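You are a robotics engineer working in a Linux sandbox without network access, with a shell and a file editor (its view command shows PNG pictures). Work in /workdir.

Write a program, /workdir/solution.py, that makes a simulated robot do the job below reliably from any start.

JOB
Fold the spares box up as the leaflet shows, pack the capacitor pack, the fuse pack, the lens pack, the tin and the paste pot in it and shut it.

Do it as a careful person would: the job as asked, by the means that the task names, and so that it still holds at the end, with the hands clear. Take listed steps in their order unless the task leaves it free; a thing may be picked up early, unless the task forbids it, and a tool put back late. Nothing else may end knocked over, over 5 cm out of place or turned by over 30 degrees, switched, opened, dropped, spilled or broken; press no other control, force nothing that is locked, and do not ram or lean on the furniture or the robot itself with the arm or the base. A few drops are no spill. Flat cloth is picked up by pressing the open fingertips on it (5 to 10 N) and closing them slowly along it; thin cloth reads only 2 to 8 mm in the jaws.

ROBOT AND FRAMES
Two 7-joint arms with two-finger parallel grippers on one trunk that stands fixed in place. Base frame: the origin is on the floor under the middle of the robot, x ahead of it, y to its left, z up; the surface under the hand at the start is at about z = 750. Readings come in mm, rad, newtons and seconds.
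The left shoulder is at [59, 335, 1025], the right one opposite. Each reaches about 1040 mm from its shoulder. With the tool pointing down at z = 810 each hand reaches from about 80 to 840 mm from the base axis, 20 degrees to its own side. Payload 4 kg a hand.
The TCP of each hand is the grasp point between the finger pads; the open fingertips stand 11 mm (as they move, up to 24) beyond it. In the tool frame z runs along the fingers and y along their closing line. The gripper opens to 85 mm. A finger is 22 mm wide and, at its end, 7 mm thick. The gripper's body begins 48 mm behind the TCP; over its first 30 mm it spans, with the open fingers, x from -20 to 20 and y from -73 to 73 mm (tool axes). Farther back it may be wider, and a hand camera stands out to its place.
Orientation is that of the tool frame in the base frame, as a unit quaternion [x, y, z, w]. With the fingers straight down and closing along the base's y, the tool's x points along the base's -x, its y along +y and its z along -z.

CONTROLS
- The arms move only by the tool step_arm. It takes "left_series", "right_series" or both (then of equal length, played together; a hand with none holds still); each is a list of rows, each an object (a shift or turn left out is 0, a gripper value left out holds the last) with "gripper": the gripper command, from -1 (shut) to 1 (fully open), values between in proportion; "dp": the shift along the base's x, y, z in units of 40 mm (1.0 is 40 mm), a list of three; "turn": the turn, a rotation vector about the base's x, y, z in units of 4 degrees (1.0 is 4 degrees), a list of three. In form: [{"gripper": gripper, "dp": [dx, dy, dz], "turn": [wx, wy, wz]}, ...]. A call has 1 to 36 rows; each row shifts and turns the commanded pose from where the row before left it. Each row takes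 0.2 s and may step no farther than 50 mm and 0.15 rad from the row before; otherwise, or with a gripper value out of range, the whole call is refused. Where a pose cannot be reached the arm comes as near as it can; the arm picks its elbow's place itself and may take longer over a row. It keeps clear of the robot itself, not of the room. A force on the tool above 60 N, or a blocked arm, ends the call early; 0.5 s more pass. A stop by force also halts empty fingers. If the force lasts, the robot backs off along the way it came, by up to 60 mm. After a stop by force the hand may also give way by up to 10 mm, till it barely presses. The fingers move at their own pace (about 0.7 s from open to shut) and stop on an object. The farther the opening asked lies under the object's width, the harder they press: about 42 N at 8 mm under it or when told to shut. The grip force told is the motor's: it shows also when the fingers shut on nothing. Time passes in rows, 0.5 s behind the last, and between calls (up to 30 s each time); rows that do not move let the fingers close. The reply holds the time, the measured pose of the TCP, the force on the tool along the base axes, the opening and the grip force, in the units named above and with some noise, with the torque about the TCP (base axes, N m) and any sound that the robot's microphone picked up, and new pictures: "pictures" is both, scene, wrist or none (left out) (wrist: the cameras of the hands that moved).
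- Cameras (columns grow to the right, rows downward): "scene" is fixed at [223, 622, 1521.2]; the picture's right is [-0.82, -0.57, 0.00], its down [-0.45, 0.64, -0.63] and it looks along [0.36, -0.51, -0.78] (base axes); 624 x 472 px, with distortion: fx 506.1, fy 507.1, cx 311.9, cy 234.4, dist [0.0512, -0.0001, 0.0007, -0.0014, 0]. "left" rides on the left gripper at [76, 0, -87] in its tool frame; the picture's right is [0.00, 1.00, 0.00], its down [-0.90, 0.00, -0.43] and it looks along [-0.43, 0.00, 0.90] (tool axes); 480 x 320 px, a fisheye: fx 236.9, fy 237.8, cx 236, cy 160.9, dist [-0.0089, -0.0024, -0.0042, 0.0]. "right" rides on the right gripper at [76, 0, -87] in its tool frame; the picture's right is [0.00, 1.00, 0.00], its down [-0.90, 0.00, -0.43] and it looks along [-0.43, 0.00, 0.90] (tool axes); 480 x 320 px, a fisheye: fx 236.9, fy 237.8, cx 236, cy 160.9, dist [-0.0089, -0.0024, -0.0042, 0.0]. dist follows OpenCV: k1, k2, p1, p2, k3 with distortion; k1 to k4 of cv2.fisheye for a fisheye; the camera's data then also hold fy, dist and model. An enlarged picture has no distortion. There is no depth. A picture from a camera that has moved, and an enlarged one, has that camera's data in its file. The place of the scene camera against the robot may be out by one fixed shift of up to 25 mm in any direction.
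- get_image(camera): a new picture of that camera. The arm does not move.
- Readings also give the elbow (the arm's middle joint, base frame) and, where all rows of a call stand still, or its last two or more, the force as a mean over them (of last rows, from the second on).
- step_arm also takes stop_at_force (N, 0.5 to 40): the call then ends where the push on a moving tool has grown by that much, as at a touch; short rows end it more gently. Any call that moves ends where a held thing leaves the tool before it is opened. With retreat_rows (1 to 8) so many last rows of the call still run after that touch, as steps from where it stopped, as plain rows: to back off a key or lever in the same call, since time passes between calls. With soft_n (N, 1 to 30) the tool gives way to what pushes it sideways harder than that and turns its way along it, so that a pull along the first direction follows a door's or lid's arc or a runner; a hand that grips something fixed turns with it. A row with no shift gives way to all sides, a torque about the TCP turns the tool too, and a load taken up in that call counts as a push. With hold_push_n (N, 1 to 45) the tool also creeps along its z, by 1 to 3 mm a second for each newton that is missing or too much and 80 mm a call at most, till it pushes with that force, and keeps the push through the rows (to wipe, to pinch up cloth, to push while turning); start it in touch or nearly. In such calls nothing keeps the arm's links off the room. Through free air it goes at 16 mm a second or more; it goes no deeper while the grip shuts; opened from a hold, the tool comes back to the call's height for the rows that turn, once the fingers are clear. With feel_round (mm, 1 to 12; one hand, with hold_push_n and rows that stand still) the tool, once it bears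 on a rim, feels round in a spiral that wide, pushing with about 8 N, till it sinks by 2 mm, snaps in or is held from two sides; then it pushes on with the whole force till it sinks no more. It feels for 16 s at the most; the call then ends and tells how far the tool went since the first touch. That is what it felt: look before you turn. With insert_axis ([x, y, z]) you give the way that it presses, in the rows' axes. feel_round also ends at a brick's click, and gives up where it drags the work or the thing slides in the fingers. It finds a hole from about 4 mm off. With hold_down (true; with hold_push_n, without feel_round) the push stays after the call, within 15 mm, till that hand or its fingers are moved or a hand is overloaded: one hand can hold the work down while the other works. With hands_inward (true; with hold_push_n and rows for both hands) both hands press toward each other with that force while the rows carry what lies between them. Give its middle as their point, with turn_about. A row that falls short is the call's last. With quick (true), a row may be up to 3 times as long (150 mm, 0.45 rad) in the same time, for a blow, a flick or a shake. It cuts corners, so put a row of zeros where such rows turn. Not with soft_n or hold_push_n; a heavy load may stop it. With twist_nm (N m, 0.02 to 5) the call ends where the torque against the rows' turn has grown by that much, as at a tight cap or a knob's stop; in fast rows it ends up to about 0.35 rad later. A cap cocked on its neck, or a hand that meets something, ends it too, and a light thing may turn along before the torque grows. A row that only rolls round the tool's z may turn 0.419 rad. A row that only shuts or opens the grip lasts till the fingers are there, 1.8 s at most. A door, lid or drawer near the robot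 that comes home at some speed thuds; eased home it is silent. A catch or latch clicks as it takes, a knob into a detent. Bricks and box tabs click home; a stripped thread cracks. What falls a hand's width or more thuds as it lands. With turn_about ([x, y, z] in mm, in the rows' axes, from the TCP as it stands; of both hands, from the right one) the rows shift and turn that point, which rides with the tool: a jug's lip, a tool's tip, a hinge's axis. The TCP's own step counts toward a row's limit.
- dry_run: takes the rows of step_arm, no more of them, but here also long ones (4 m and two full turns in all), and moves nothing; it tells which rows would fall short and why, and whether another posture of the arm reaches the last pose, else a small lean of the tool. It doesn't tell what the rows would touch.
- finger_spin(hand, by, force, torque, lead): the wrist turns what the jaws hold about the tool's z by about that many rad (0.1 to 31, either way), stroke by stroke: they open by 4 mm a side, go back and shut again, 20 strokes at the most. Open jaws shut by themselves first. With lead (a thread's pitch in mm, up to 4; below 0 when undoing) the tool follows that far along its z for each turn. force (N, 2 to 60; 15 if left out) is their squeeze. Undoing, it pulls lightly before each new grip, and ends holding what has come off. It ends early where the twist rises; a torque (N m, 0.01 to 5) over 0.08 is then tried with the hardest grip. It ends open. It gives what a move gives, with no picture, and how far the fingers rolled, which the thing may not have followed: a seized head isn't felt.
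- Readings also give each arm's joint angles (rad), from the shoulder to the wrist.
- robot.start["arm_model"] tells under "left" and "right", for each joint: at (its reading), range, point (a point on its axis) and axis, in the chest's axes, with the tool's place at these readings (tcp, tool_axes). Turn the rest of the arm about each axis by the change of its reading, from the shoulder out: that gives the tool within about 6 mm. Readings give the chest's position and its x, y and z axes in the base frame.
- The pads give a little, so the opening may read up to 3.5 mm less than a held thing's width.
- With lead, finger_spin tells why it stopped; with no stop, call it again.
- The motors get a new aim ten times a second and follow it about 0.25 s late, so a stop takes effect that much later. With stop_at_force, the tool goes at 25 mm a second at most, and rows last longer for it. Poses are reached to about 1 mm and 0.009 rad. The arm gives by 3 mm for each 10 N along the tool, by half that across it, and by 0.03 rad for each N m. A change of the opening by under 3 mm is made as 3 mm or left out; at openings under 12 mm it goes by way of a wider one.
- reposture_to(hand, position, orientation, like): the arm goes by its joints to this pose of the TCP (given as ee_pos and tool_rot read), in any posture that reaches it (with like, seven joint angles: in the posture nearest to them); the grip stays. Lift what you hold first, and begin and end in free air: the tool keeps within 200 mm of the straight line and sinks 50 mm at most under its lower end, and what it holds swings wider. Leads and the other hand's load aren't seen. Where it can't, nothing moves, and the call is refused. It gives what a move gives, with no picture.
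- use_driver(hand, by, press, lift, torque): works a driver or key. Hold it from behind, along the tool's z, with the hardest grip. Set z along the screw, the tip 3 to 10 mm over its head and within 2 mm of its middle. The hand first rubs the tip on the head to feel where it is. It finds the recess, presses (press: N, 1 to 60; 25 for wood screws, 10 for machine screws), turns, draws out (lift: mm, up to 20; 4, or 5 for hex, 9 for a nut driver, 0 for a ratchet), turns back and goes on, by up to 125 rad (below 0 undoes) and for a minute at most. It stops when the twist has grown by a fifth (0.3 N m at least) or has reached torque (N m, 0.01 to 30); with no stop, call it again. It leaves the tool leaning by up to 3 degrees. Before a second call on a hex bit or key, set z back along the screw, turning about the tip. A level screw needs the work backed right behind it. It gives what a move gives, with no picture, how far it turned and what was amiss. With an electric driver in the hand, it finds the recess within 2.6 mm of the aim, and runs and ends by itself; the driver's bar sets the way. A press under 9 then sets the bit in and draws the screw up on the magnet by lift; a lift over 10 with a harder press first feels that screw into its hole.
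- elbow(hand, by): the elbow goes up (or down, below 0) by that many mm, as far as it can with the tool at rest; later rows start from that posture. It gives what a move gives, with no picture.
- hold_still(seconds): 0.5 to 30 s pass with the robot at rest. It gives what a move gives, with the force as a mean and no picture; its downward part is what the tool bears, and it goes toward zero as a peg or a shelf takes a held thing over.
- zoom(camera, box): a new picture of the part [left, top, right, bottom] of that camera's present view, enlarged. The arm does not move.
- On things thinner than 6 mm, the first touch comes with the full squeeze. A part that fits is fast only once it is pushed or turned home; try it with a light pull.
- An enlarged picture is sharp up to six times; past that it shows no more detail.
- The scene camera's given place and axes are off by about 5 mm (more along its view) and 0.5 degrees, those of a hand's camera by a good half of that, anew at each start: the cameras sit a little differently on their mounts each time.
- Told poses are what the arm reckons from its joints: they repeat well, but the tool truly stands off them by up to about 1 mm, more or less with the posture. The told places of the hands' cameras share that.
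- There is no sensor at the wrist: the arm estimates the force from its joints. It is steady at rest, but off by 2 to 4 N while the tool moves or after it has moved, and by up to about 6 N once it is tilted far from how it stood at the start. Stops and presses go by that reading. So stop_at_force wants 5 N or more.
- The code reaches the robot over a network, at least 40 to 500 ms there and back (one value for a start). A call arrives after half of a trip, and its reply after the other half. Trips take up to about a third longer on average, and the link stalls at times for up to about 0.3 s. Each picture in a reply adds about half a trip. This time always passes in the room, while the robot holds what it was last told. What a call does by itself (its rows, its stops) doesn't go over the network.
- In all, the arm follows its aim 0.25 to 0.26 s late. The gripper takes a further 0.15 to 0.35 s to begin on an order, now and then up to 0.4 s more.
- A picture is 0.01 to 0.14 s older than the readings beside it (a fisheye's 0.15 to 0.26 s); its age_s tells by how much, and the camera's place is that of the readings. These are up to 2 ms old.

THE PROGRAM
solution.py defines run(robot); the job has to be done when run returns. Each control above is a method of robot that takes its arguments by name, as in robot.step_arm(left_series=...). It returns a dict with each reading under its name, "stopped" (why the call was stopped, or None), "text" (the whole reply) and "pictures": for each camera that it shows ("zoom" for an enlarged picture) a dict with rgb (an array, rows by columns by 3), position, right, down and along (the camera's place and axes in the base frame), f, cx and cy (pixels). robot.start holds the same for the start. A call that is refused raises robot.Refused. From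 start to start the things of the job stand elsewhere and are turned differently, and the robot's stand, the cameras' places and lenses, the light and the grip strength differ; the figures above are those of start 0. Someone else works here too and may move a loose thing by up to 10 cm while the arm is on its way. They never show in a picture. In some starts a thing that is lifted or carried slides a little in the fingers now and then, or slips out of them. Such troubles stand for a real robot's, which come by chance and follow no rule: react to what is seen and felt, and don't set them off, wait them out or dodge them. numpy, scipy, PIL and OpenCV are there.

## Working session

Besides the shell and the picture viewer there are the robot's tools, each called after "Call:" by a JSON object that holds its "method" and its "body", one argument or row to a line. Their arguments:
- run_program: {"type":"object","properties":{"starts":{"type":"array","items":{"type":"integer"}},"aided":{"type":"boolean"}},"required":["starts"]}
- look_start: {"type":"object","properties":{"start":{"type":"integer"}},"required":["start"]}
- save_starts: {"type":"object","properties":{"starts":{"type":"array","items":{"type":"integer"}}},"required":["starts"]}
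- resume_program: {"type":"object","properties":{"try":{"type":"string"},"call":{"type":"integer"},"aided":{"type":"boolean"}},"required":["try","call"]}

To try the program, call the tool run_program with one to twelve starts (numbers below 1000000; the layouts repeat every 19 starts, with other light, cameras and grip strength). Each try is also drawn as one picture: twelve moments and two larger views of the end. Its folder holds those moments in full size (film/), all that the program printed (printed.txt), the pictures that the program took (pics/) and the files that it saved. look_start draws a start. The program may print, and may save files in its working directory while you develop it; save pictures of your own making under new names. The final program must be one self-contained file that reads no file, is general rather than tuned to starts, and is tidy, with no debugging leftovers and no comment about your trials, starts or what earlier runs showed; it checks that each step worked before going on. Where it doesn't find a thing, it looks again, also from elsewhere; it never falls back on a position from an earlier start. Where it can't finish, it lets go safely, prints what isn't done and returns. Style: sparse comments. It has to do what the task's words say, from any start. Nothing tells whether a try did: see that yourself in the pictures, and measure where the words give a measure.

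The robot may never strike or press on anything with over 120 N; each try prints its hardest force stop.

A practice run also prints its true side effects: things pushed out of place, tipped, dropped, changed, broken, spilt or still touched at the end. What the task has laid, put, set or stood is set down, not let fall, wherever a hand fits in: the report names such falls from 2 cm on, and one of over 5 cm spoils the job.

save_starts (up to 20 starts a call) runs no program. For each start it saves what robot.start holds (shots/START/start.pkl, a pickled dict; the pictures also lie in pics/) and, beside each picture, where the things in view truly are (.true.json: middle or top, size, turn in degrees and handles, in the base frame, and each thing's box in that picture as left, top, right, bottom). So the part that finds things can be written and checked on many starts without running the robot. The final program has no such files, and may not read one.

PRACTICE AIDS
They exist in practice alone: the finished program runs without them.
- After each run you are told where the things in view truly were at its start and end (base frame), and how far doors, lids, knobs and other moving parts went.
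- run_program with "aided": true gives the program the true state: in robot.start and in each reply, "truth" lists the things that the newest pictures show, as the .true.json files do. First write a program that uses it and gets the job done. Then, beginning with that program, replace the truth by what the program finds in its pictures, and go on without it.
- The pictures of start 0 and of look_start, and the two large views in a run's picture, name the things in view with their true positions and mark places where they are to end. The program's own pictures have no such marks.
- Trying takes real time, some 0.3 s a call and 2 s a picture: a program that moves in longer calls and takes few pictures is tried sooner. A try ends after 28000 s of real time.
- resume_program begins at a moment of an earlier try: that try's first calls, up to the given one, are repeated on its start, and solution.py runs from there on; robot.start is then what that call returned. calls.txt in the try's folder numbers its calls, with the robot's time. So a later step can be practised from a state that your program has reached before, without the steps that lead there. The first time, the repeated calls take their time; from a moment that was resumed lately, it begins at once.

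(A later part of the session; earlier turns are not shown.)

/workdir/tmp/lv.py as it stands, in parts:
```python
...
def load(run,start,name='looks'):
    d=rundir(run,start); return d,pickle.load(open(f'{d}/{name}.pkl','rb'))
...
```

Call:
{"method": "run_program", "body": {
  "starts": [522,523,524,525,526,527,528,529,530,531,532,533]
}}

```text
start 522: the program ran to its end; ended at 789 s after 415 calls; force stops 0; side effects: none; picture: runs/074_start522/film.png
truly, at the start (base frame, mm): spares box middle [425.0, 140.0, 752.0], turned -33.0 degrees; capacitor pack middle [446.0, -188.0, 767.0], turned -65.0 degrees; spares box inside top [426.0, 142.0, 753.0], turned -33.0 degrees; fuse pack middle [281.0, -240.0, 764.0], turned -58.0 degrees; lens pack middle [385.0, -255.0, 765.0], turned -67.0 degrees; tin middle [354.0, -196.0, 764.0], turned -56.0 degrees; paste pot middle [313.0, -301.0, 766.0], turned -56.0 degrees; spares box right side middle [528.0, 72.0, 752.0], turned to -0.0 degrees (shut 90.0, open 0.0); spares box right back ear middle [580.0, 150.0, 752.0], turned to 0.0 degrees (shut 90.0, open 0.0); spares box back wall middle [477.0, 219.0, 752.0], turned to -0.0 degrees (shut 90.0, open 0.0); spares box right front ear middle [475.0, -9.0, 752.0], turned to -0.0 degrees (shut 90.0, open 0.0); spares box right lid wing middle [622.0, 233.0, 752.0], turned to 0.0 degrees (shut 90.0, open 0.0); spares box front wall middle [373.0, 62.0, 752.0], turned to -0.0 degrees (shut 90.0, open 0.0); spares box lid middle [526.0, 293.0, 752.0], turned to -0.0 degrees (shut 90.0, open 0.0); spares box wall top middle [358.0, 40.0, 752.0], turned to -0.0 degrees (shut 90.0, open 0.0); spares box inner wall middle [344.0, 19.0,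 752.0], turned to 0.0 degrees (shut 90.0, open 0.0)
truly, at the end (base frame, mm): spares box inside top [466.0, 112.0, 753.0], turned -15.0 degrees; black parts tray middle [371.0, -228.0, 755.0], turned -62.0 degrees; yellow cloth middle [654.0, 472.0, 772.0], its own corners [[544.0, 441.0, 751.0], [668.0, 435.0, 751.0], [698.0, 552.0, 751.0], [625.0, 418.0, 772.0]], 18% lying open; spares box back wall middle [485.0, 180.0, 774.0], turned to 87.2 degrees (shut 90.0, open 0.0); spares box left side middle [368.0, 137.0, 774.0], turned to 89.6 degrees (shut 90.0, open 0.0); spares box lid middle [468.0, 117.0, 795.0], turned to 94.0 degrees (shut 90.0, open 0.0)
truly, parts that move: spares box right side turns from 90 (shut) to 0 (open) degrees: -0 at the start, -0 to 158.9 on the way, 90.2 at the end; spares box right back ear turns from 90 (shut) to 0 (open) degrees: 0 at the start, -72.5 to 160.3 on the way, 89.4 at the end; spares box back wall turns from 90 (shut) to 0 (open) degrees: -0 at the start, -0.3 to 90.6 on the way, 87.2 at the end; spares box right front ear turns from 90 (shut) to 0 (open) degrees: -0 at the start, -72.6 to 157 on the way, 89.6 at the end; spares box right lid wing turns from 90 (shut) to 0 (open) degrees: 0 at the start, 0 to 153.8 on the way, 88.9 at the end; spares box front wall turns from 90 (shut) to 0 (open) degrees: -0 at the start, -0 to 90.6 on the way, 89.3 at the end; spares box lid turns from 90 (shut) to 0 (open) degrees: -0 at the start, -0.1 to 94 on the way, 94 at the end; spares box wall top turns from 90 (shut) to 0 (open) degrees: -0 at the start, -0 to 99 on the way, 89.6 at the end

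start 523: the program ran to its end; ended at 720 s after 406 calls; force stops 0; side effects: none; picture: runs/074_start523/film.png
truly, at the start (base frame, mm): spares box middle [509.0, 153.0, 752.0], turned -91.0 degrees; capacitor pack middle [701.0, -226.0, 767.0], turned -133.0 degrees; spares box inside top [511.0, 153.0, 753.0], turned -91.0 degrees; fuse pack middle [591.0, -93.0, 764.0], turned -126.0 degrees; lens pack middle [616.0, -195.0, 765.0], turned -135.0 degrees; tin middle [659.0, -144.0, 764.0], turned -124.0 degrees; paste pot middle [546.0, -145.0, 766.0], turned -124.0 degrees; spares box front wall middle [415.0, 155.0, 752.0], turned to -0.0 degrees (shut 90.0, open 0.0); spares box wall top middle [389.0, 155.0, 752.0], turned to -0.0 degrees (shut 90.0, open 0.0); spares box inner wall middle [364.0, 155.0, 752.0], turned to -0.0 degrees (shut 90.0, open 0.0); spares box left front ear middle [414.0, 279.0, 752.0], turned to -0.0 degrees (shut 90.0, open 0.0); black parts tray middle [636.0, -171.0, 755.0], turned -130.0 degrees; spares box left side middle [511.0, 277.0, 752.0], turned to 0.0 degrees (shut 90.0, open 0.0); spares box right front ear middle [411.0, 31.0, 752.0], turned to -0.0 degrees (shut 90.0, open 0.0); spares box right side middle [508.0, 29.0, 752.0], turned to 0.0 degrees (shut 90.0, open 0.0); spares box back wall middle [604.0, 152.0, 752.0], turned to -0.0 degrees (shut 90.0, open 0.0)
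truly, at the end (base frame, mm): spares box inside top [505.0, 119.0, 753.0], turned -15.0 degrees; black parts tray middle [636.0, -172.0, 755.0], turned -130.0 degrees; spares box back wall middle [523.0, 187.0, 774.0], turned to 87.3 degrees (shut 90.0, open 0.0); spares box left lid wing middle [412.0, 147.0, 778.0], turned to 89.8 degrees (shut 90.0, open 0.0); spares box left side middle [406.0, 144.0, 774.0], turned to 90.3 degrees (shut 90.0, open 0.0); spares box lid middle [506.0, 124.0, 795.0], turned to 94.2 degrees (shut 90.0, open 0.0)
truly, parts that move: spares box front wall turns from 90 (shut) to 0 (open) degrees: -0 at the start, -0 to 90.6 on the way, 89.4 at the end; spares box wall top turns from 90 (shut) to 0 (open) degrees: -0 at the start, -0 to 99.2 on the way, 87.1 at the end; spares box inner wall turns from 90 (shut) to 0 (open) degrees: -0 at the start, -0 to 108.9 on the way, 92 at the end; spares box left front ear turns from 90 (shut) to 0 (open) degrees: -0 at the start, -72.8 to 160.3 on the way, 89.6 at the end; spares box left side turns from 90 (shut) to 0 (open) degrees: 0 at the start, 0 to 159 on the way, 90.3 at the end; spares box right front ear turns from 90 (shut) to 0 (open) degrees: -0 at the start, -72 to 156.8 on the way, 89.6 at the end; spares box right side turns from 90 (shut) to 0 (open) degrees: 0 at the start, 0 to 158.7 on the way, 89.4 at the end; spares box back wall turns from 90 (shut) to 0 (open) degrees: -0 at the start, -0.4 to 90.6 on the way, 87.3 at the end

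start 524: the program ran to its end; ended at 776 s after 406 calls; force stops 0; side effects: none; picture: runs/074_start524/film.png
truly, at the start (base frame, mm): spares box middle [546.0, 248.0, 752.0], turned 14.0 degrees; capacitor pack middle [478.0, -234.0, 767.0], turned -176.0 degrees; spares box inside top [546.0, 250.0, 753.0], turned 14.0 degrees; fuse pack middle [489.0, -62.0, 764.0], turned -169.0 degrees; lens pack middle [438.0, -153.0, 765.0], turned -178.0 degrees; tin middle [504.0, -146.0, 764.0], turned -167.0 degrees; paste pot middle [421.0, -70.0, 766.0], turned -167.0 degrees; black parts tray middle [468.0, -150.0, 755.0], turned -173.0 degrees; spares box back wall middle [524.0, 340.0, 752.0], turned to 0.0 degrees (shut 90.0, open 0.0); spares box left side middle [425.0, 219.0, 752.0], turned to -0.0 degrees (shut 90.0, open 0.0); spares box left back ear middle [404.0, 310.0, 752.0], turned to 0.0 degrees (shut 90.0, open 0.0); spares box front wall middle [568.0, 157.0, 752.0], turned to -0.0 degrees (shut 90.0, open 0.0); spares box wall top middle [574.0, 131.0, 752.0], turned to 0.0 degrees (shut 90.0, open 0.0); spares box right side middle [667.0, 278.0, 752.0], turned to 0.0 degrees (shut 90.0, open 0.0); spares box lid middle [503.0, 426.0, 752.0], turned to -0.0 degrees (shut 90.0, open 0.0); spares box left front ear middle [448.0, 125.0, 752.0], turned to -0.0 degrees (shut 90.0, open 0.0)
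truly, at the end (base frame, mm): spares box inside top [451.0, 173.0, 753.0], turned -41.0 degrees; black parts tray middle [469.0, -150.0, 755.0], turned -173.0 degrees; spares box left side middle [373.0, 238.0, 774.0], turned to 89.8 degrees (shut 90.0, open 0.0); spares box back wall middle [497.0, 227.0, 774.0], turned to 87.2 degrees (shut 90.0, open 0.0); spares box lid middle [455.0, 177.0, 796.0], turned to 93.3 degrees (shut 90.0, open 0.0); yellow cloth middle [704.0, 572.0, 772.0], its own corners [[594.0, 541.0, 751.0], [717.0, 536.0, 751.0], [748.0, 653.0, 751.0], [675.0, 518.0, 772.0]], 18% lying open; spares box wall top middle [405.0, 120.0, 797.0], turned to 90.9 degrees (shut 90.0, open 0.0); spares box lid flap middle [410.0, 126.0, 777.0], turned to 86.2 degrees (shut 90.0, open 0.0); spares box front wall middle [403.0, 117.0, 774.0], turned to 89.3 degrees (shut 90.0, open 0.0)
truly, parts that move: spares box back wall turns from 90 (shut) to 0 (open) degrees: 0 at the start, -0.1 to 90.6 on the way, 87.2 at the end; spares box left side turns from 90 (shut) to 0 (open) degrees: -0 at the start, -0 to 157.1 on the way, 89.8 at the end; spares box left back ear turns from 90 (shut) to 0 (open) degrees: 0 at the start, -67 to 161.2 on the way, 89.4 at the end; spares box front wall turns from 90 (shut) to 0 (open) degrees: -0 at the start, -0 to 90.6 on the way, 89.3 at the end; spares box wall top turns from 90 (shut) to 0 (open) degrees: 0 at the start, 0 to 99.3 on the way, 90.9 at the end; spares box right side turns from 90 (shut) to 0 (open) degrees: 0 at the start, 0 to 159.3 on the way, 90.1 at the end; spares box lid turns from 90 (shut) to 0 (open) degrees: -0 at the start, -0.1 to 93.3 on the way, 93.3 at the end; spares box left front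 ear turns from 90 (shut) to 0 (open) degrees: -0 at the start, -67 to 156.2 on the way, 89.6 at the end

start 525: the program ran to its end; ended at 684 s after 403 calls; force stops 0; side effects: none; picture: runs/074_start525/film.png
truly, at the start (base frame, mm): spares box middle [528.0, 169.0, 752.0], turned 108.0 degrees; capacitor pack middle [535.0, -265.0, 767.0], turned 172.0 degrees; spares box inside top [527.0, 169.0, 753.0], turned 108.0 degrees; fuse pack middle [580.0, -98.0, 764.0], turned 179.0 degrees; lens pack middle [511.0, -177.0, 765.0], turned 170.0 degrees; tin middle [578.0, -183.0, 764.0], turned -179.0 degrees; paste pot middle [512.0, -92.0, 766.0], turned -179.0 degrees; spares box left side middle [567.0, 51.0, 752.0], turned to 0.0 degrees (shut 90.0, open 0.0); spares box back wall middle [439.0, 140.0, 752.0], turned to -0.0 degrees (shut 90.0, open 0.0); spares box left back ear middle [478.0, 22.0, 752.0], turned to 0.0 degrees (shut 90.0, open 0.0); spares box front wall middle [618.0, 199.0, 752.0], turned to -0.0 degrees (shut 90.0, open 0.0); spares box left front ear middle [659.0, 82.0, 752.0], turned to -0.0 degrees (shut 90.0, open 0.0); spares box wall top middle [642.0, 207.0, 752.0], turned to -0.0 degrees (shut 90.0, open 0.0); spares box inner wall middle [666.0, 215.0, 752.0], turned to -0.0 degrees (shut 90.0, open 0.0); spares box right side middle [489.0, 287.0, 752.0], turned to 0.0 degrees (shut 90.0, open 0.0); black parts tray middle [542.0, -180.0, 755.0], turned 175.0 degrees
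truly, at the end (base frame, mm): spares box inside top [458.0, 145.0, 753.0], turned -40.0 degrees; black parts tray middle [542.0, -180.0, 755.0], turned 175.0 degrees; spares box left back ear middle [443.0, 245.0, 774.0], turned to 89.3 degrees (shut 90.0, open 0.0); spares box left lid wing middle [386.0, 209.0, 779.0], turned to 91.2 degrees (shut 90.0, open 0.0); spares box left side middle [379.0, 209.0, 774.0], turned to 89.3 degrees (shut 90.0, open 0.0); yellow cloth middle [704.0, 522.0, 772.0], its own corners [[594.0, 491.0, 751.0], [718.0, 485.0, 751.0], [748.0, 602.0, 751.0], [675.0, 468.0, 772.0]], 18% lying open; spares box back wall middle [504.0, 199.0, 774.0], turned to 87.2 degrees (shut 90.0, open 0.0); spares box lid middle [462.0, 149.0, 796.0], turned to 93.1 degrees (shut 90.0, open 0.0)
truly, parts that move: spares box left side turns from 90 (shut) to 0 (open) degrees: 0 at the start, 0 to 158.9 on the way, 89.3 at the end; spares box back wall turns from 90 (shut) to 0 (open) degrees: -0 at the start, -0.3 to 90.5 on the way, 87.2 at the end; spares box left back ear turns from 90 (shut) to 0 (open) degrees: 0 at the start, -72.7 to 161.1 on the way, 89.3 at the end; spares box front wall turns from 90 (shut) to 0 (open) degrees: -0 at the start, -0 to 90.6 on the way, 89.3 at the end; spares box left front ear turns from 90 (shut) to 0 (open) degrees: -0 at the start, -72.7 to 158.8 on the way, 89.6 at the end; spares box wall top turns from 90 (shut) to 0 (open) degrees: -0 at the start, -0 to 99 on the way, 88.2 at the end; spares box inner wall turns from 90 (shut) to 0 (open) degrees: -0 at the start, -0 to 108.6 on the way, 91 at the end; spares box right side turns from 90 (shut) to 0 (open) degrees: 0 at the start, 0 to 158.9 on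 the way, 89.7 at the end

start 526: the program ran to its end; ended at 706 s after 411 calls; force stops 0; side effects: none; picture: runs/074_start526/film.png
truly, at the start (base frame, mm): spares box middle [452.0, 224.0, 752.0], turned -14.0 degrees; capacitor pack middle [484.0, -84.0, 767.0], turned 8.0 degrees; spares box inside top [453.0, 226.0, 753.0], turned -14.0 degrees; fuse pack middle [487.0, -257.0, 764.0], turned 15.0 degrees; lens pack middle [531.0, -161.0, 765.0], turned 6.0 degrees; tin middle [465.0, -175.0, 764.0], turned 17.0 degrees; paste pot middle [555.0, -243.0, 766.0], turned 17.0 degrees; spares box right side middle [573.0, 194.0, 752.0], turned to -0.0 degrees (shut 90.0, open 0.0); spares box back wall middle [476.0, 316.0, 752.0], turned to 0.0 degrees (shut 90.0, open 0.0); spares box front wall middle [429.0, 133.0, 752.0], turned to 0.0 degrees (shut 90.0, open 0.0); spares box right back ear middle [596.0, 284.0, 752.0], turned to 0.0 degrees (shut 90.0, open 0.0); spares box right front ear middle [549.0, 100.0, 752.0], turned to -0.0 degrees (shut 90.0, open 0.0); spares box wall top middle [423.0, 108.0, 752.0], turned to 0.0 degrees (shut 90.0, open 0.0); spares box inner wall middle [417.0, 83.0, 752.0], turned to 0.0 degrees (shut 90.0, open 0.0); spares box left side middle [332.0, 255.0, 752.0], turned to 0.0 degrees (shut 90.0, open 0.0); spares box lid middle [498.0, 402.0, 752.0], turned to -0.0 degrees (shut 90.0, open 0.0)
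truly, at the end (base frame, mm): spares box inside top [445.0, 152.0, 753.0], turned -16.0 degrees; black parts tray middle [501.0, -168.0, 755.0], turned 11.0 degrees; yellow cloth middle [654.0, 572.0, 772.0], its own corners [[544.0, 541.0, 751.0], [667.0, 536.0, 751.0], [698.0, 653.0, 751.0], [625.0, 518.0, 772.0]], 18% lying open; spares box back wall middle [464.0, 220.0, 774.0], turned to 87.3 degrees (shut 90.0, open 0.0); spares box left lid wing middle [353.0, 180.0, 778.0], turned to 91.5 degrees (shut 90.0, open 0.0); spares box left side middle [347.0, 177.0, 774.0], turned to 89.8 degrees (shut 90.0, open 0.0); spares box lid middle [446.0, 157.0, 795.0], turned to 94.3 degrees (shut 90.0, open 0.0)
truly, parts that move: spares box right side turns from 90 (shut) to 0 (open) degrees: -0 at the start, -0 to 159.8 on the way, 89.4 at the end; spares box back wall turns from 90 (shut) to 0 (open) degrees: 0 at the start, -0.3 to 90.6 on the way, 87.3 at the end; spares box front wall turns from 90 (shut) to 0 (open) degrees: 0 at the start, 0 to 90.6 on the way, 89.3 at the end; spares box right back ear turns from 90 (shut) to 0 (open) degrees: 0 at the start, -75.4 to 160.6 on the way, 89.4 at the end; spares box right front ear turns from 90 (shut) to 0 (open) degrees: -0 at the start, -75.4 to 159.5 on the way, 89.6 at the end; spares box wall top turns from 90 (shut) to 0 (open) degrees: 0 at the start, 0 to 99.3 on the way, 87.4 at the end; spares box inner wall turns from 90 (shut) to 0 (open) degrees: 0 at the start, 0 to 109.5 on the way, 91.7 at the end; spares box left side turns from 90 (shut) to 0 (open) degrees: 0 at the start, 0 to 159.2 on the way, 89.8 at the end

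start 527: the program ran to its end; ended at 821 s after 414 calls; force stops 0; side effects: none; picture: runs/074_start527/film.png
truly, at the start (base frame, mm): spares box middle [571.0, 53.0, 752.0], turned -42.0 degrees; capacitor pack middle [595.0, -361.0, 767.0], turned -159.0 degrees; spares box inside top [572.0, 54.0, 753.0], turned -42.0 degrees; fuse pack middle [553.0, -194.0, 764.0], turned -152.0 degrees; lens pack middle [532.0, -297.0, 765.0], turned -161.0 degrees; tin middle [593.0, -269.0, 764.0], turned -150.0 degrees; paste pot middle [491.0, -222.0, 766.0], turned -150.0 degrees; spares box left side middle [479.0, 137.0, 752.0], turned to 0.0 degrees (shut 90.0, open 0.0); spares box left front ear middle [414.0, 65.0, 752.0], turned to 0.0 degrees (shut 90.0, open 0.0); black parts tray middle [560.0, -284.0, 755.0], turned -156.0 degrees; spares box front wall middle [507.0, -17.0, 752.0], turned to -0.0 degrees (shut 90.0, open 0.0); spares box left back ear middle [542.0, 206.0, 752.0], turned to 0.0 degrees (shut 90.0, open 0.0); spares box wall top middle [490.0, -36.0, 752.0], turned to 0.0 degrees (shut 90.0, open 0.0); spares box inner wall middle [473.0, -55.0, 752.0], turned to 0.0 degrees (shut 90.0, open 0.0); spares box back wall middle [634.0, 123.0, 752.0], turned to 0.0 degrees (shut 90.0, open 0.0); spares box left lid wing middle [612.0, 267.0, 752.0], turned to 0.0 degrees (shut 90.0, open 0.0)
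truly, at the end (base frame, mm): spares box inside top [483.0, 91.0, 753.0], turned -20.0 degrees; black parts tray middle [560.0, -284.0, 755.0], turned -156.0 degrees; spares box left back ear middle [435.0, 180.0, 774.0], turned to 89.4 degrees (shut 90.0, open 0.0); spares box back wall middle [508.0, 158.0, 774.0], turned to 87.1 degrees (shut 90.0, open 0.0); spares box left lid wing middle [393.0, 127.0, 780.0], turned to 90.7 degrees (shut 90.0, open 0.0); yellow cloth middle [754.0, 422.0, 772.0], its own corners [[644.0, 391.0, 751.0], [767.0, 386.0, 751.0], [798.0, 503.0, 751.0], [725.0, 368.0, 772.0]], 18% lying open; spares box wall top middle [459.0, 25.0, 796.0], turned to 92.9 degrees (shut 90.0, open 0.0); spares box left side middle [387.0, 125.0, 774.0], turned to 90.0 degrees (shut 90.0, open 0.0); spares box front wall middle [457.0, 22.0, 774.0], turned to 89.4 degrees (shut 90.0, open 0.0)
truly, parts that move: spares box left side turns from 90 (shut) to 0 (open) degrees: 0 at the start, 0 to 156.7 on the way, 90 at the end; spares box left front ear turns from 90 (shut) to 0 (open) degrees: 0 at the start, -65.9 to 159.2 on the way, 89.6 at the end; spares box front wall turns from 90 (shut) to 0 (open) degrees: -0 at the start, -0 to 90.6 on the way, 89.4 at the end; spares box left back ear turns from 90 (shut) to 0 (open) degrees: 0 at the start, -65.8 to 160.7 on the way, 89.4 at the end; spares box wall top turns from 90 (shut) to 0 (open) degrees: 0 at the start, 0 to 99.3 on the way, 92.9 at the end; spares box inner wall turns from 90 (shut) to 0 (open) degrees: 0 at the start, 0 to 108.9 on the way, 86.4 at the end; spares box back wall turns from 90 (shut) to 0 (open) degrees: 0 at the start, -0.1 to 90.6 on the way, 87.1 at the end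; spares box left lid wing turns from 90 (shut) to 0 (open) degrees: 0 at the start, 0 to 156.1 on the way, 90.7 at the end

start 528: the program ran to its end; ended at 717 s after 406 calls; force stops 0; side effects: none; picture: runs/074_start528/film.png
truly, at the start (base frame, mm): spares box middle [499.0, 174.0, 752.0], turned -70.0 degrees; capacitor pack middle [608.0, -70.0, 767.0], turned -59.0 degrees; spares box inside top [501.0, 174.0, 753.0], turned -70.0 degrees; fuse pack middle [450.0, -140.0, 764.0], turned -52.0 degrees; lens pack middle [555.0, -143.0, 765.0], turned -61.0 degrees; tin middle [518.0, -88.0, 764.0], turned -50.0 degrees; paste pot middle [489.0, -197.0, 766.0], turned -50.0 degrees; spares box front wall middle [411.0, 141.0, 752.0], turned to -0.0 degrees (shut 90.0, open 0.0); spares box wall top middle [387.0, 132.0, 752.0], turned to 0.0 degrees (shut 90.0, open 0.0); spares box inner wall middle [363.0, 123.0, 752.0], turned to 0.0 degrees (shut 90.0, open 0.0); spares box right front ear middle [452.0, 24.0, 752.0], turned to 0.0 degrees (shut 90.0, open 0.0); spares box right side middle [543.0, 58.0, 752.0], turned to 0.0 degrees (shut 90.0, open 0.0); spares box left front ear middle [365.0, 256.0, 752.0], turned to -0.0 degrees (shut 90.0, open 0.0); spares box left side middle [456.0, 290.0, 752.0], turned to -0.0 degrees (shut 90.0, open 0.0); black parts tray middle [538.0, -118.0, 755.0], turned -56.0 degrees; spares box back wall middle [588.0, 207.0, 752.0], turned to 0.0 degrees (shut 90.0, open 0.0)
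truly, at the end (base frame, mm): spares box inside top [449.0, 141.0, 753.0], turned -16.0 degrees; spares box left back ear middle [394.0, 226.0, 774.0], turned to 89.3 degrees (shut 90.0, open 0.0); yellow cloth middle [654.0, 572.0, 772.0], its own corners [[544.0, 541.0, 751.0], [667.0, 536.0, 751.0], [698.0, 653.0, 751.0], [625.0, 518.0, 772.0]], 18% lying open; black parts tray middle [538.0, -118.0, 755.0], turned -56.0 degrees; spares box back wall middle [468.0, 209.0, 774.0], turned to 87.2 degrees (shut 90.0, open 0.0); spares box left lid wing middle [356.0, 170.0, 779.0], turned to 90.4 degrees (shut 90.0, open 0.0); spares box left side middle [350.0, 167.0, 774.0], turned to 89.5 degrees (shut 90.0, open 0.0); spares box lid middle [450.0, 146.0, 796.0], turned to 93.1 degrees (shut 90.0, open 0.0)
truly, parts that move: spares box front wall turns from 90 (shut) to 0 (open) degrees: -0 at the start, -0 to 90.6 on the way, 89.4 at the end; spares box wall top turns from 90 (shut) to 0 (open) degrees: 0 at the start, 0 to 99.2 on the way, 87.2 at the end; spares box inner wall turns from 90 (shut) to 0 (open) degrees: 0 at the start, 0 to 108.8 on the way, 92.5 at the end; spares box right front ear turns from 90 (shut) to 0 (open) degrees: 0 at the start, -72.9 to 156.3 on the way, 89.6 at the end; spares box right side turns from 90 (shut) to 0 (open) degrees: 0 at the start, 0 to 159 on the way, 91.4 at the end; spares box left front ear turns from 90 (shut) to 0 (open) degrees: -0 at the start, -70.4 to 158.2 on the way, 89.6 at the end; spares box left side turns from 90 (shut) to 0 (open) degrees: -0 at the start, -0 to 158.2 on the way, 89.5 at the end; spares box back wall turns from 90 (shut) to 0 (open) degrees: 0 at the start, -0.2 to 90.6 on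 the way, 87.2 at the end

start 529: the program ran to its end; ended at 681 s after 405 calls; force stops 0; side effects: none; picture: runs/074_start529/film.png
truly, at the start (base frame, mm): spares box middle [497.0, 25.0, 752.0], turned -90.0 degrees; capacitor pack middle [548.0, -224.0, 767.0], turned 77.0 degrees; spares box inside top [499.0, 25.0, 753.0], turned -90.0 degrees; fuse pack middle [711.0, -283.0, 764.0], turned 84.0 degrees; lens pack middle [637.0, -207.0, 765.0], turned 75.0 degrees; tin middle [626.0, -273.0, 764.0], turned 86.0 degrees; paste pot middle [722.0, -215.0, 766.0], turned 86.0 degrees; spares box front wall middle [403.0, 25.0, 752.0], turned to -0.0 degrees (shut 90.0, open 0.0); spares box wall top middle [377.0, 25.0, 752.0], turned to -0.0 degrees (shut 90.0, open 0.0); spares box left side middle [497.0, 149.0, 752.0], turned to 0.0 degrees (shut 90.0, open 0.0); spares box inner wall middle [352.0, 25.0, 752.0], turned to -0.0 degrees (shut 90.0, open 0.0); spares box left front ear middle [401.0, 149.0, 752.0], turned to -0.0 degrees (shut 90.0, open 0.0); spares box back wall middle [591.0, 25.0, 752.0], turned to -0.0 degrees (shut 90.0, open 0.0); spares box right side middle [497.0, -99.0, 752.0], turned to 0.0 degrees (shut 90.0, open 0.0); spares box right front ear middle [400.0, -99.0, 752.0], turned to -0.0 degrees (shut 90.0, open 0.0); spares box left back ear middle [591.0, 149.0, 752.0], turned to 0.0 degrees (shut 90.0, open 0.0)
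truly, at the end (base frame, mm): spares box inside top [479.0, 92.0, 753.0], turned -20.0 degrees; black parts tray middle [632.0, -238.0, 755.0], turned 80.0 degrees; spares box back wall middle [504.0, 158.0, 774.0], turned to 87.2 degrees (shut 90.0, open 0.0); yellow cloth middle [754.0, 472.0, 772.0], its own corners [[644.0, 441.0, 751.0], [768.0, 435.0, 751.0], [798.0, 552.0, 751.0], [725.0, 418.0, 772.0]], 18% lying open; spares box wall top middle [455.0, 26.0, 796.0], turned to 94.5 degrees (shut 90.0, open 0.0); spares box left side middle [383.0, 125.0, 774.0], turned to 89.7 degrees (shut 90.0, open 0.0); spares box front wall middle [454.0, 23.0, 774.0], turned to 89.4 degrees (shut 90.0, open 0.0)
truly, parts that move: spares box front wall turns from 90 (shut) to 0 (open) degrees: -0 at the start, -0 to 90.6 on the way, 89.4 at the end; spares box wall top turns from 90 (shut) to 0 (open) degrees: -0 at the start, -0 to 99.2 on the way, 94.5 at the end; spares box left side turns from 90 (shut) to 0 (open) degrees: 0 at the start, 0 to 159.3 on the way, 89.7 at the end; spares box inner wall turns from 90 (shut) to 0 (open) degrees: -0 at the start, -0 to 109.2 on the way, 85.6 at the end; spares box left front ear turns from 90 (shut) to 0 (open) degrees: -0 at the start, -73.8 to 162.4 on the way, 89.6 at the end; spares box back wall turns from 90 (shut) to 0 (open) degrees: -0 at the start, -0.4 to 90.6 on the way, 87.2 at the end; spares box right side turns from 90 (shut) to 0 (open) degrees: 0 at the start, 0 to 159.5 on the way, 89.7 at the end; spares box right front ear turns from 90 (shut) to 0 (open) degrees: -0 at the start, -74.5 to 155.8 on the way, 89.6 at the end

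start 530: the program ran to its end; ended at 694 s after 411 calls; force stops 0; side effects: none; picture: runs/074_start530/film.png
truly, at the start (base frame, mm): spares box middle [582.0, 21.0, 752.0], turned -68.0 degrees; capacitor pack middle [538.0, -246.0, 767.0], turned 87.0 degrees; spares box inside top [583.0, 22.0, 753.0], turned -68.0 degrees; fuse pack middle [708.0, -276.0, 764.0], turned 94.0 degrees; lens pack middle [623.0, -215.0, 765.0], turned 85.0 degrees; tin middle [623.0, -282.0, 764.0], turned 96.0 degrees; paste pot middle [708.0, -207.0, 766.0], turned 96.0 degrees; spares box left front ear middle [445.0, 99.0, 752.0], turned to -0.0 degrees (shut 90.0, open 0.0); spares box inner wall middle [447.0, -34.0, 752.0], turned to 0.0 degrees (shut 90.0, open 0.0); black parts tray middle [623.0, -246.0, 755.0], turned 90.0 degrees; spares box wall top middle [470.0, -24.0, 752.0], turned to 0.0 degrees (shut 90.0, open 0.0); spares box front wall middle [494.0, -14.0, 752.0], turned to -0.0 degrees (shut 90.0, open 0.0); spares box left side middle [535.0, 136.0, 752.0], turned to -0.0 degrees (shut 90.0, open 0.0); spares box right front ear middle [539.0, -130.0, 752.0], turned to 0.0 degrees (shut 90.0, open 0.0); spares box right side middle [628.0, -94.0, 752.0], turned to 0.0 degrees (shut 90.0, open 0.0); spares box left back ear middle [622.0, 171.0, 752.0], turned to 0.0 degrees (shut 90.0, open 0.0)
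truly, at the end (base frame, mm): spares box inside top [482.0, 94.0, 753.0], turned -21.0 degrees; black parts tray middle [623.0, -246.0, 755.0], turned 90.0 degrees; spares box back wall middle [507.0, 161.0, 774.0], turned to 87.1 degrees (shut 90.0, open 0.0); yellow cloth middle [754.0, 422.0, 772.0], its own corners [[644.0, 391.0, 751.0], [767.0, 386.0, 751.0], [798.0, 503.0, 751.0], [725.0, 368.0, 772.0]], 18% lying open; spares box left side middle [386.0, 129.0, 774.0], turned to 90.0 degrees (shut 90.0, open 0.0); spares box wall top middle [457.0, 29.0, 797.0], turned to 90.5 degrees (shut 90.0, open 0.0)
truly, parts that move: spares box left front ear turns from 90 (shut) to 0 (open) degrees: -0 at the start, -71.1 to 157.7 on the way, 89.6 at the end; spares box inner wall turns from 90 (shut) to 0 (open) degrees: 0 at the start, 0 to 108.3 on the way, 88.6 at the end; spares box wall top turns from 90 (shut) to 0 (open) degrees: 0 at the start, 0 to 99 on the way, 90.5 at the end; spares box front wall turns from 90 (shut) to 0 (open) degrees: -0 at the start, -0 to 90.6 on the way, 89.3 at the end; spares box left side turns from 90 (shut) to 0 (open) degrees: -0 at the start, -0 to 158.4 on the way, 90 at the end; spares box right front ear turns from 90 (shut) to 0 (open) degrees: 0 at the start, -73.4 to 157.5 on the way, 89.6 at the end; spares box right side turns from 90 (shut) to 0 (open) degrees: 0 at the start, 0 to 159.1 on the way, 90.1 at the end; spares box left back ear turns from 90 (shut) to 0 (open) degrees: 0 at the start, -71.1 to 162.2 on the way, 89.4 at the end

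start 531: the program ran to its end; ended at 843 s after 410 calls; force stops 0; side effects: none; picture: runs/074_start531/film.png
truly, at the start (base frame, mm): spares box middle [534.0, 122.0, 752.0], turned 28.0 degrees; capacitor pack middle [502.0, -171.0, 767.0], turned 12.0 degrees; spares box inside top [533.0, 123.0, 753.0], turned 28.0 degrees; fuse pack middle [516.0, -343.0, 764.0], turned 19.0 degrees; lens pack middle [554.0, -245.0, 765.0], turned 10.0 degrees; tin middle [489.0, -262.0, 764.0], turned 21.0 degrees; paste pot middle [583.0, -325.0, 766.0], turned 21.0 degrees; black parts tray middle [524.0, -253.0, 755.0], turned 15.0 degrees; spares box left side middle [424.0, 64.0, 752.0], turned to -0.0 degrees (shut 90.0, open 0.0); spares box left back ear middle [381.0, 147.0, 752.0], turned to 0.0 degrees (shut 90.0, open 0.0); spares box back wall middle [490.0, 205.0, 752.0], turned to -0.0 degrees (shut 90.0, open 0.0); spares box left front ear middle [469.0, -21.0, 752.0], turned to -0.0 degrees (shut 90.0, open 0.0); spares box left lid wing middle [347.0, 234.0, 752.0], turned to 0.0 degrees (shut 90.0, open 0.0); spares box front wall middle [578.0, 38.0, 752.0], turned to -0.0 degrees (shut 90.0, open 0.0); spares box lid middle [449.0, 284.0, 752.0], turned to -0.0 degrees (shut 90.0, open 0.0); spares box wall top middle [590.0, 15.0, 752.0], turned to 0.0 degrees (shut 90.0, open 0.0)
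truly, at the end (base frame, mm): spares box inside top [482.0, 92.0, 753.0], turned -21.0 degrees; black parts tray middle [524.0, -253.0, 755.0], turned 15.0 degrees; yellow cloth middle [704.0, 472.0, 772.0], its own corners [[594.0, 441.0, 751.0], [717.0, 436.0, 751.0], [748.0, 553.0, 751.0], [675.0, 418.0, 772.0]], 18% lying open; spares box back wall middle [507.0, 158.0, 774.0], turned to 87.2 degrees (shut 90.0, open 0.0); spares box left lid wing middle [393.0, 129.0, 779.0], turned to 92.8 degrees (shut 90.0, open 0.0); spares box wall top middle [457.0, 26.0, 796.0], turned to 92.4 degrees (shut 90.0, open 0.0); spares box left side middle [386.0, 126.0, 774.0], turned to 90.5 degrees (shut 90.0, open 0.0); spares box front wall middle [456.0, 23.0, 774.0], turned to 89.4 degrees (shut 90.0, open 0.0)
truly, parts that move: spares box left side turns from 90 (shut) to 0 (open) degrees: -0 at the start, -0 to 157.5 on the way, 90.5 at the end; spares box left back ear turns from 90 (shut) to 0 (open) degrees: 0 at the start, -68.3 to 161.8 on the way, 89.4 at the end; spares box back wall turns from 90 (shut) to 0 (open) degrees: -0 at the start, -0.3 to 90.6 on the way, 87.2 at the end; spares box left front ear turns from 90 (shut) to 0 (open) degrees: -0 at the start, -68.4 to 160.2 on the way, 89.6 at the end; spares box left lid wing turns from 90 (shut) to 0 (open) degrees: 0 at the start, 0 to 160 on the way, 92.8 at the end; spares box front wall turns from 90 (shut) to 0 (open) degrees: -0 at the start, -0 to 90.6 on the way, 89.4 at the end; spares box lid turns from 90 (shut) to 0 (open) degrees: -0 at the start, -0.1 to 93.4 on the way, 93.4 at the end; spares box wall top turns from 90 (shut) to 0 (open) degrees: 0 at the start, 0 to 99 on the way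, 92.4 at the end

start 532: the program ran to its end; ended at 747 s after 411 calls; force stops 0; side effects: none; picture: runs/074_start532/film.png
truly, at the start (base frame, mm): spares box middle [537.0, 205.0, 752.0], turned -26.0 degrees; capacitor pack middle [531.0, -96.0, 767.0], turned 90.0 degrees; spares box inside top [538.0, 206.0, 753.0], turned -26.0 degrees; fuse pack middle [702.0, -119.0, 764.0], turned 97.0 degrees; lens pack middle [615.0, -61.0, 765.0], turned 88.0 degrees; tin middle [618.0, -128.0, 764.0], turned 99.0 degrees; paste pot middle [699.0, -50.0, 766.0], turned 99.0 degrees; black parts tray middle [616.0, -92.0, 755.0], turned 93.0 degrees; spares box left side middle [426.0, 259.0, 752.0], turned to 0.0 degrees (shut 90.0, open 0.0); spares box left back ear middle [467.0, 343.0, 752.0], turned to 0.0 degrees (shut 90.0, open 0.0); spares box back wall middle [579.0, 290.0, 752.0], turned to -0.0 degrees (shut 90.0, open 0.0); spares box left front ear middle [384.0, 172.0, 752.0], turned to 0.0 degrees (shut 90.0, open 0.0); spares box front wall middle [496.0, 120.0, 752.0], turned to -0.0 degrees (shut 90.0, open 0.0); spares box wall top middle [485.0, 96.0, 752.0], turned to 0.0 degrees (shut 90.0, open 0.0); spares box left lid wing middle [516.0, 422.0, 752.0], turned to 0.0 degrees (shut 90.0, open 0.0); spares box lid middle [617.0, 370.0, 752.0], turned to -0.0 degrees (shut 90.0, open 0.0)
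truly, at the end (base frame, mm): spares box inside top [460.0, 160.0, 753.0], turned -16.0 degrees; spares box back wall middle [479.0, 228.0, 774.0], turned to 87.2 degrees (shut 90.0, open 0.0); spares box left side middle [362.0, 186.0, 774.0], turned to 90.0 degrees (shut 90.0, open 0.0); spares box lid middle [461.0, 165.0, 796.0], turned to 93.1 degrees (shut 90.0, open 0.0); black parts tray middle [616.0, -93.0, 755.0], turned 93.0 degrees; yellow cloth middle [754.0, 572.0, 772.0], its own corners [[644.0, 541.0, 751.0], [768.0, 535.0, 751.0], [798.0, 652.0, 751.0], [725.0, 518.0, 772.0]], 18% lying open
truly, parts that move: spares box left side turns from 90 (shut) to 0 (open) degrees: 0 at the start, 0 to 157.6 on the way, 90 at the end; spares box left back ear turns from 90 (shut) to 0 (open) degrees: 0 at the start, -68.6 to 162.8 on the way, 89.4 at the end; spares box back wall turns from 90 (shut) to 0 (open) degrees: -0 at the start, -0.3 to 90.6 on the way, 87.2 at the end; spares box left front ear turns from 90 (shut) to 0 (open) degrees: 0 at the start, -68.7 to 158.4 on the way, 89.6 at the end; spares box front wall turns from 90 (shut) to 0 (open) degrees: -0 at the start, -0.3 to 90.6 on the way, 89.3 at the end; spares box wall top turns from 90 (shut) to 0 (open) degrees: 0 at the start, 0 to 99.1 on the way, 87.4 at the end; spares box left lid wing turns from 90 (shut) to 0 (open) degrees: 0 at the start, 0 to 158.9 on the way, 92.4 at the end; spares box lid turns from 90 (shut) to 0 (open) degrees: -0 at the start, -0.1 to 93.1 on the way, 93.1 at the end

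start 533: the program ran to its end; ended at 811 s after 471 calls; force stops 0; side effects: none; picture: runs/074_start533/film.png
truly, at the start (base frame, mm): spares box middle [515.0, 3.0, 752.0], turned 12.0 degrees; capacitor pack middle [471.0, -404.0, 767.0], turned 168.0 degrees; spares box inside top [515.0, 5.0, 753.0], turned 12.0 degrees; fuse pack middle [529.0, -241.0, 764.0], turned 175.0 degrees; lens pack middle [454.0, -315.0, 765.0], turned 166.0 degrees; tin middle [520.0, -326.0, 764.0], turned 177.0 degrees; paste pot middle [460.0, -230.0, 766.0], turned 177.0 degrees; spares box left back ear middle [374.0, 68.0, 752.0], turned to 0.0 degrees (shut 90.0, open 0.0); spares box left side middle [394.0, -23.0, 752.0], turned to 0.0 degrees (shut 90.0, open 0.0); spares box left lid wing middle [365.0, 161.0, 752.0], turned to 0.0 degrees (shut 90.0, open 0.0); spares box back wall middle [495.0, 95.0, 752.0], turned to -0.0 degrees (shut 90.0, open 0.0); spares box left front ear middle [415.0, -118.0, 752.0], turned to -0.0 degrees (shut 90.0, open 0.0); black parts tray middle [484.0, -320.0, 755.0], turned 171.0 degrees; spares box lid middle [477.0, 182.0, 752.0], turned to -0.0 degrees (shut 90.0, open 0.0); spares box front wall middle [535.0, -89.0, 752.0], turned to -0.0 degrees (shut 90.0, open 0.0); spares box wall top middle [541.0, -114.0, 752.0], turned to -0.0 degrees (shut 90.0, open 0.0)
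truly, at the end (base frame, mm): spares box inside top [480.0, 87.0, 753.0], turned -22.0 degrees; black parts tray middle [484.0, -320.0, 755.0], turned 171.0 degrees; yellow cloth middle [704.0, 422.0, 772.0], its own corners [[594.0, 391.0, 751.0], [717.0, 386.0, 751.0], [748.0, 503.0, 751.0], [675.0, 368.0, 772.0]], 18% lying open; spares box back wall middle [506.0, 153.0, 774.0], turned to 87.2 degrees (shut 90.0, open 0.0); spares box wall top middle [454.0, 22.0, 797.0], turned to 89.2 degrees (shut 90.0, open 0.0); spares box left side middle [385.0, 123.0, 774.0], turned to 90.2 degrees (shut 90.0, open 0.0); spares box front wall middle [453.0, 19.0, 774.0], turned to 89.3 degrees (shut 90.0, open 0.0)
truly, parts that move: spares box left back ear turns from 90 (shut) to 0 (open) degrees: 0 at the start, -72.1 to 162.7 on the way, 89.4 at the end; spares box left side turns from 90 (shut) to 0 (open) degrees: 0 at the start, 0 to 158.7 on the way, 90.2 at the end; spares box left lid wing turns from 90 (shut) to 0 (open) degrees: 0 at the start, 0 to 155.8 on the way, 90.8 at the end; spares box back wall turns from 90 (shut) to 0 (open) degrees: -0 at the start, -0.6 to 90.6 on the way, 87.2 at the end; spares box left front ear turns from 90 (shut) to 0 (open) degrees: -0 at the start, -72.2 to 160 on the way, 89.6 at the end; spares box lid turns from 90 (shut) to 0 (open) degrees: -0 at the start, -0.1 to 93.2 on the way, 93.2 at the end; spares box front wall turns from 90 (shut) to 0 (open) degrees: -0 at the start, -0 to 90.6 on the way, 89.3 at the end; spares box wall top turns from 90 (shut) to 0 (open) degrees: -0 at the start, -0 to 98.6 on the way, 89.2 at the end
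```

```bash
cd /workdir; for d in runs/074_start*; do echo "$d: $(tr '\n' '|' < $d/printed.txt | cut -c1-200)"; done; ls runs/074_start522/film; tail -n 3 runs/074_start522/calls.txt | cut -c1-200; cat > tmp/ver.py <<'E'
import sys,glob,cv2,numpy as np
run=sys.argv[1]; cells=[]
for d in sorted(glob.glob(f'/workdir/runs/{run}_start*')):
    R=sorted(glob.glob(d+'/pics/*_right.png'))
    a=cv2.imread(R[-3])[10:250,120:360]; b=cv2.imread(R[-1])[10:250,90:390]
    def lift(im):
        return np.uint8(np.clip(im*(190/np.percentile(im,95)),0,255))
    c=np.hstack([lift(a),lift(b)]); cv2.putText(c,d[-3:],(3,18),0,0.65,(0,255,0),2); cells.append(c)
while len(cells)%3: cells.append(cells[0]*0)
cv2.imwrite('/workdir/tmp/a.png',np.vstack([np.hstack(cells[i:i+3]) for i in range(0,len(cells),3)]))
E
python3 tmp/ver.py 074
```

```text
runs/074_start522: 
runs/074_start523: 
runs/074_start524: 
runs/074_start525: 
runs/074_start526: 
runs/074_start527: 
runs/074_start528: 
runs/074_start529: 
runs/074_start530: 
runs/074_start531: 
runs/074_start532: 
runs/074_start533: 
00_0s.png
01_35s.png
02_74s.png
03_101s.png
04_130s.png
05_188s.png
06_236s.png
07_334s.png
08_417s.png
09_520s.png
10_719s.png
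11_789s.png
413 783.3 s step_arm
414 787.1 s step_arm
415 789.1 s elbow
```

View /workdir/tmp/a.png

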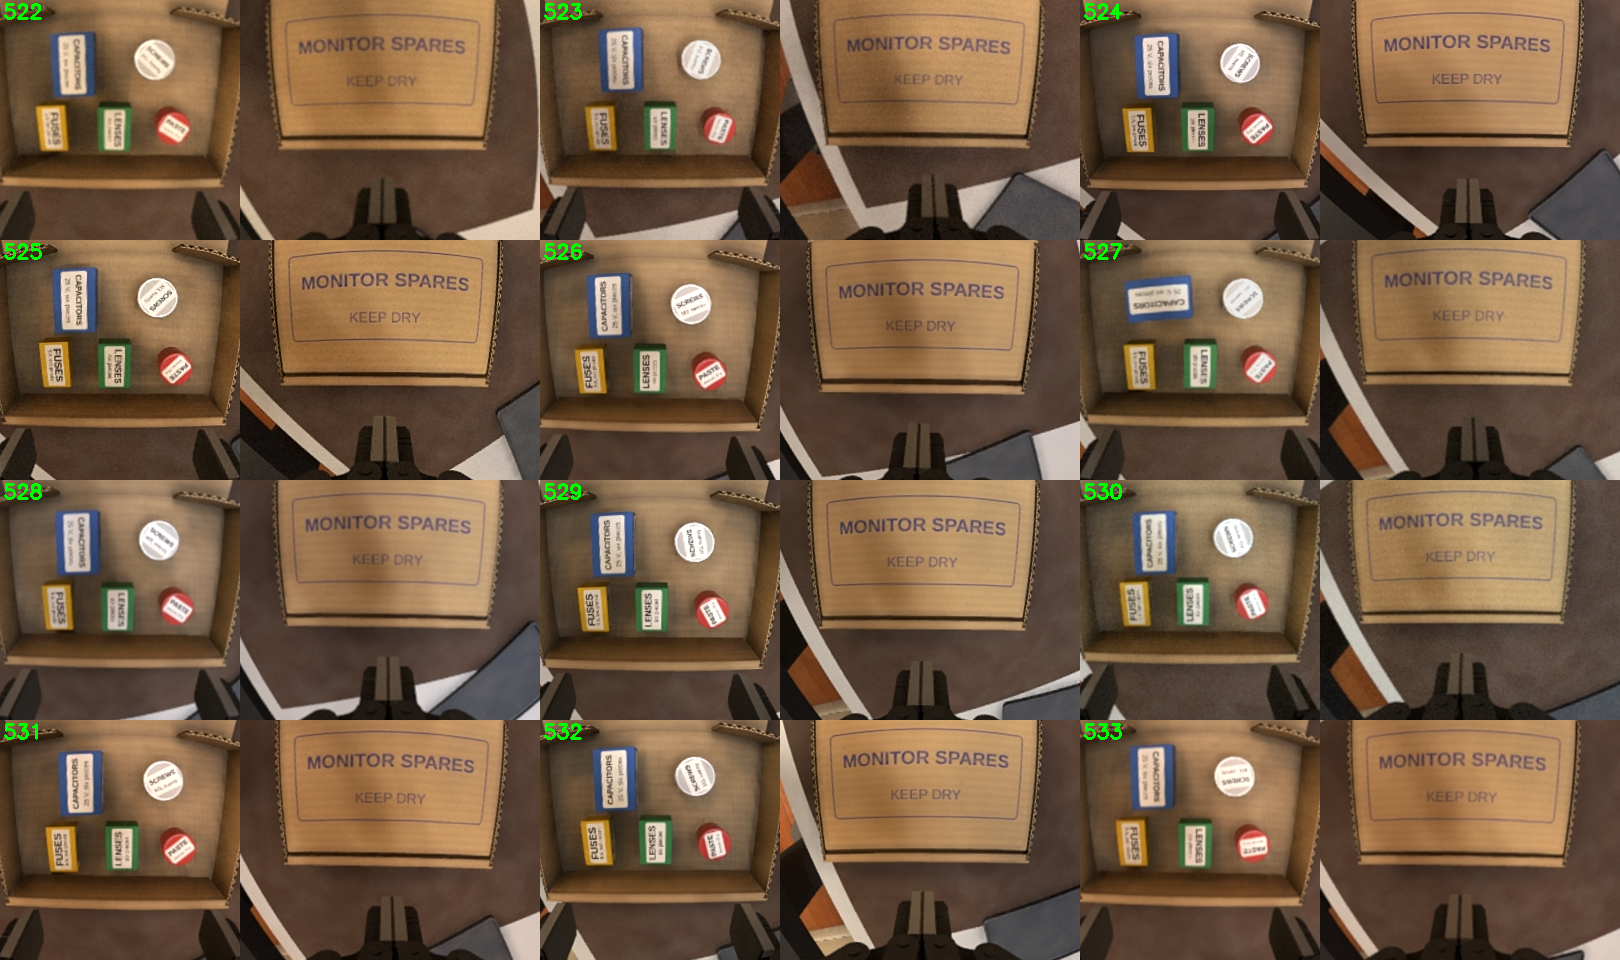

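```bash
cd /workdir && cat > tmp/rec.py <<'E'
import sys,glob,json,os,numpy as np
for d in sorted(glob.glob(f'/workdir/runs/{sys.argv[1]}_start*')):
    hi=[int(os.path.basename(f)[:3]) for f in sorted(glob.glob(d+'/pics/*_left.json')) if json.load(open(f))['position'][2]>1120 and not f.endswith('/000_left.json')]
    print(d[-3:],len(open(d+'/calls.txt').readlines()),hi[3:])
E
python3 tmp/rec.py 074; ls runs/074_start533/pics/*.png | xargs -n1 basename | tr '\n' ' '
```

```text
522 415 []
523 406 []
524 406 []
525 403 []
526 411 []
527 414 []
528 406 []
529 405 []
530 411 []
531 410 []
532 411 []
533 471 [279, 283, 288]
000_left.png 000_right.png 000_scene.png 005_left.png 006_right.png 010_left.png 011_right.png 017_left.png 018_right.png 024_right.png 025_left.png 049_left.png 057_left.png 067_left.png 072_right.png 073_left.png 095_left.png 104_left.png 105_right.png 114_right.png 117_right.png 124_right.png 128_left.png 129_right.png 145_right.png 149_left.png 150_right.png 171_right.png 174_right.png 188_right.png 192_right.png 193_left.png 201_left.png 206_left.png 210_left.png 215_left.png 219_right.png 220_left.png 238_left.png 242_right.png 243_left.png 253_left.png 256_left.png 269_left.png 279_left.png 280_right.png 283_left.png 284_right.png 288_left.png 289_right.png 293_right.png 294_left.png 303_left.png 306_left.png 319_left.png 322_left.png 335_left.png 340_left.png 351_left.png 357_left.png 358_right.png 362_right.png 365_right.png 368_right.png 373_right.png 377_right.png 381_right.png 384_right.png 387_right.png 393_left.png 394_right.png 401_right.png 405_right.png 408_right.png 414_left.png 415_right.png 422_right.png 426_right.png 429_right.png 435_left.png 436_right.png 443_right.png 448_right.png 452_right.png 458_left.png 459_right.png 466_right.png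 470_right.png 473_right.png 478_left.png 479_right.png 487_right.png 490_left.png 491_right.png 492_right.png 496_right.png 497_left.png 516_left.png 517_right.png 
```

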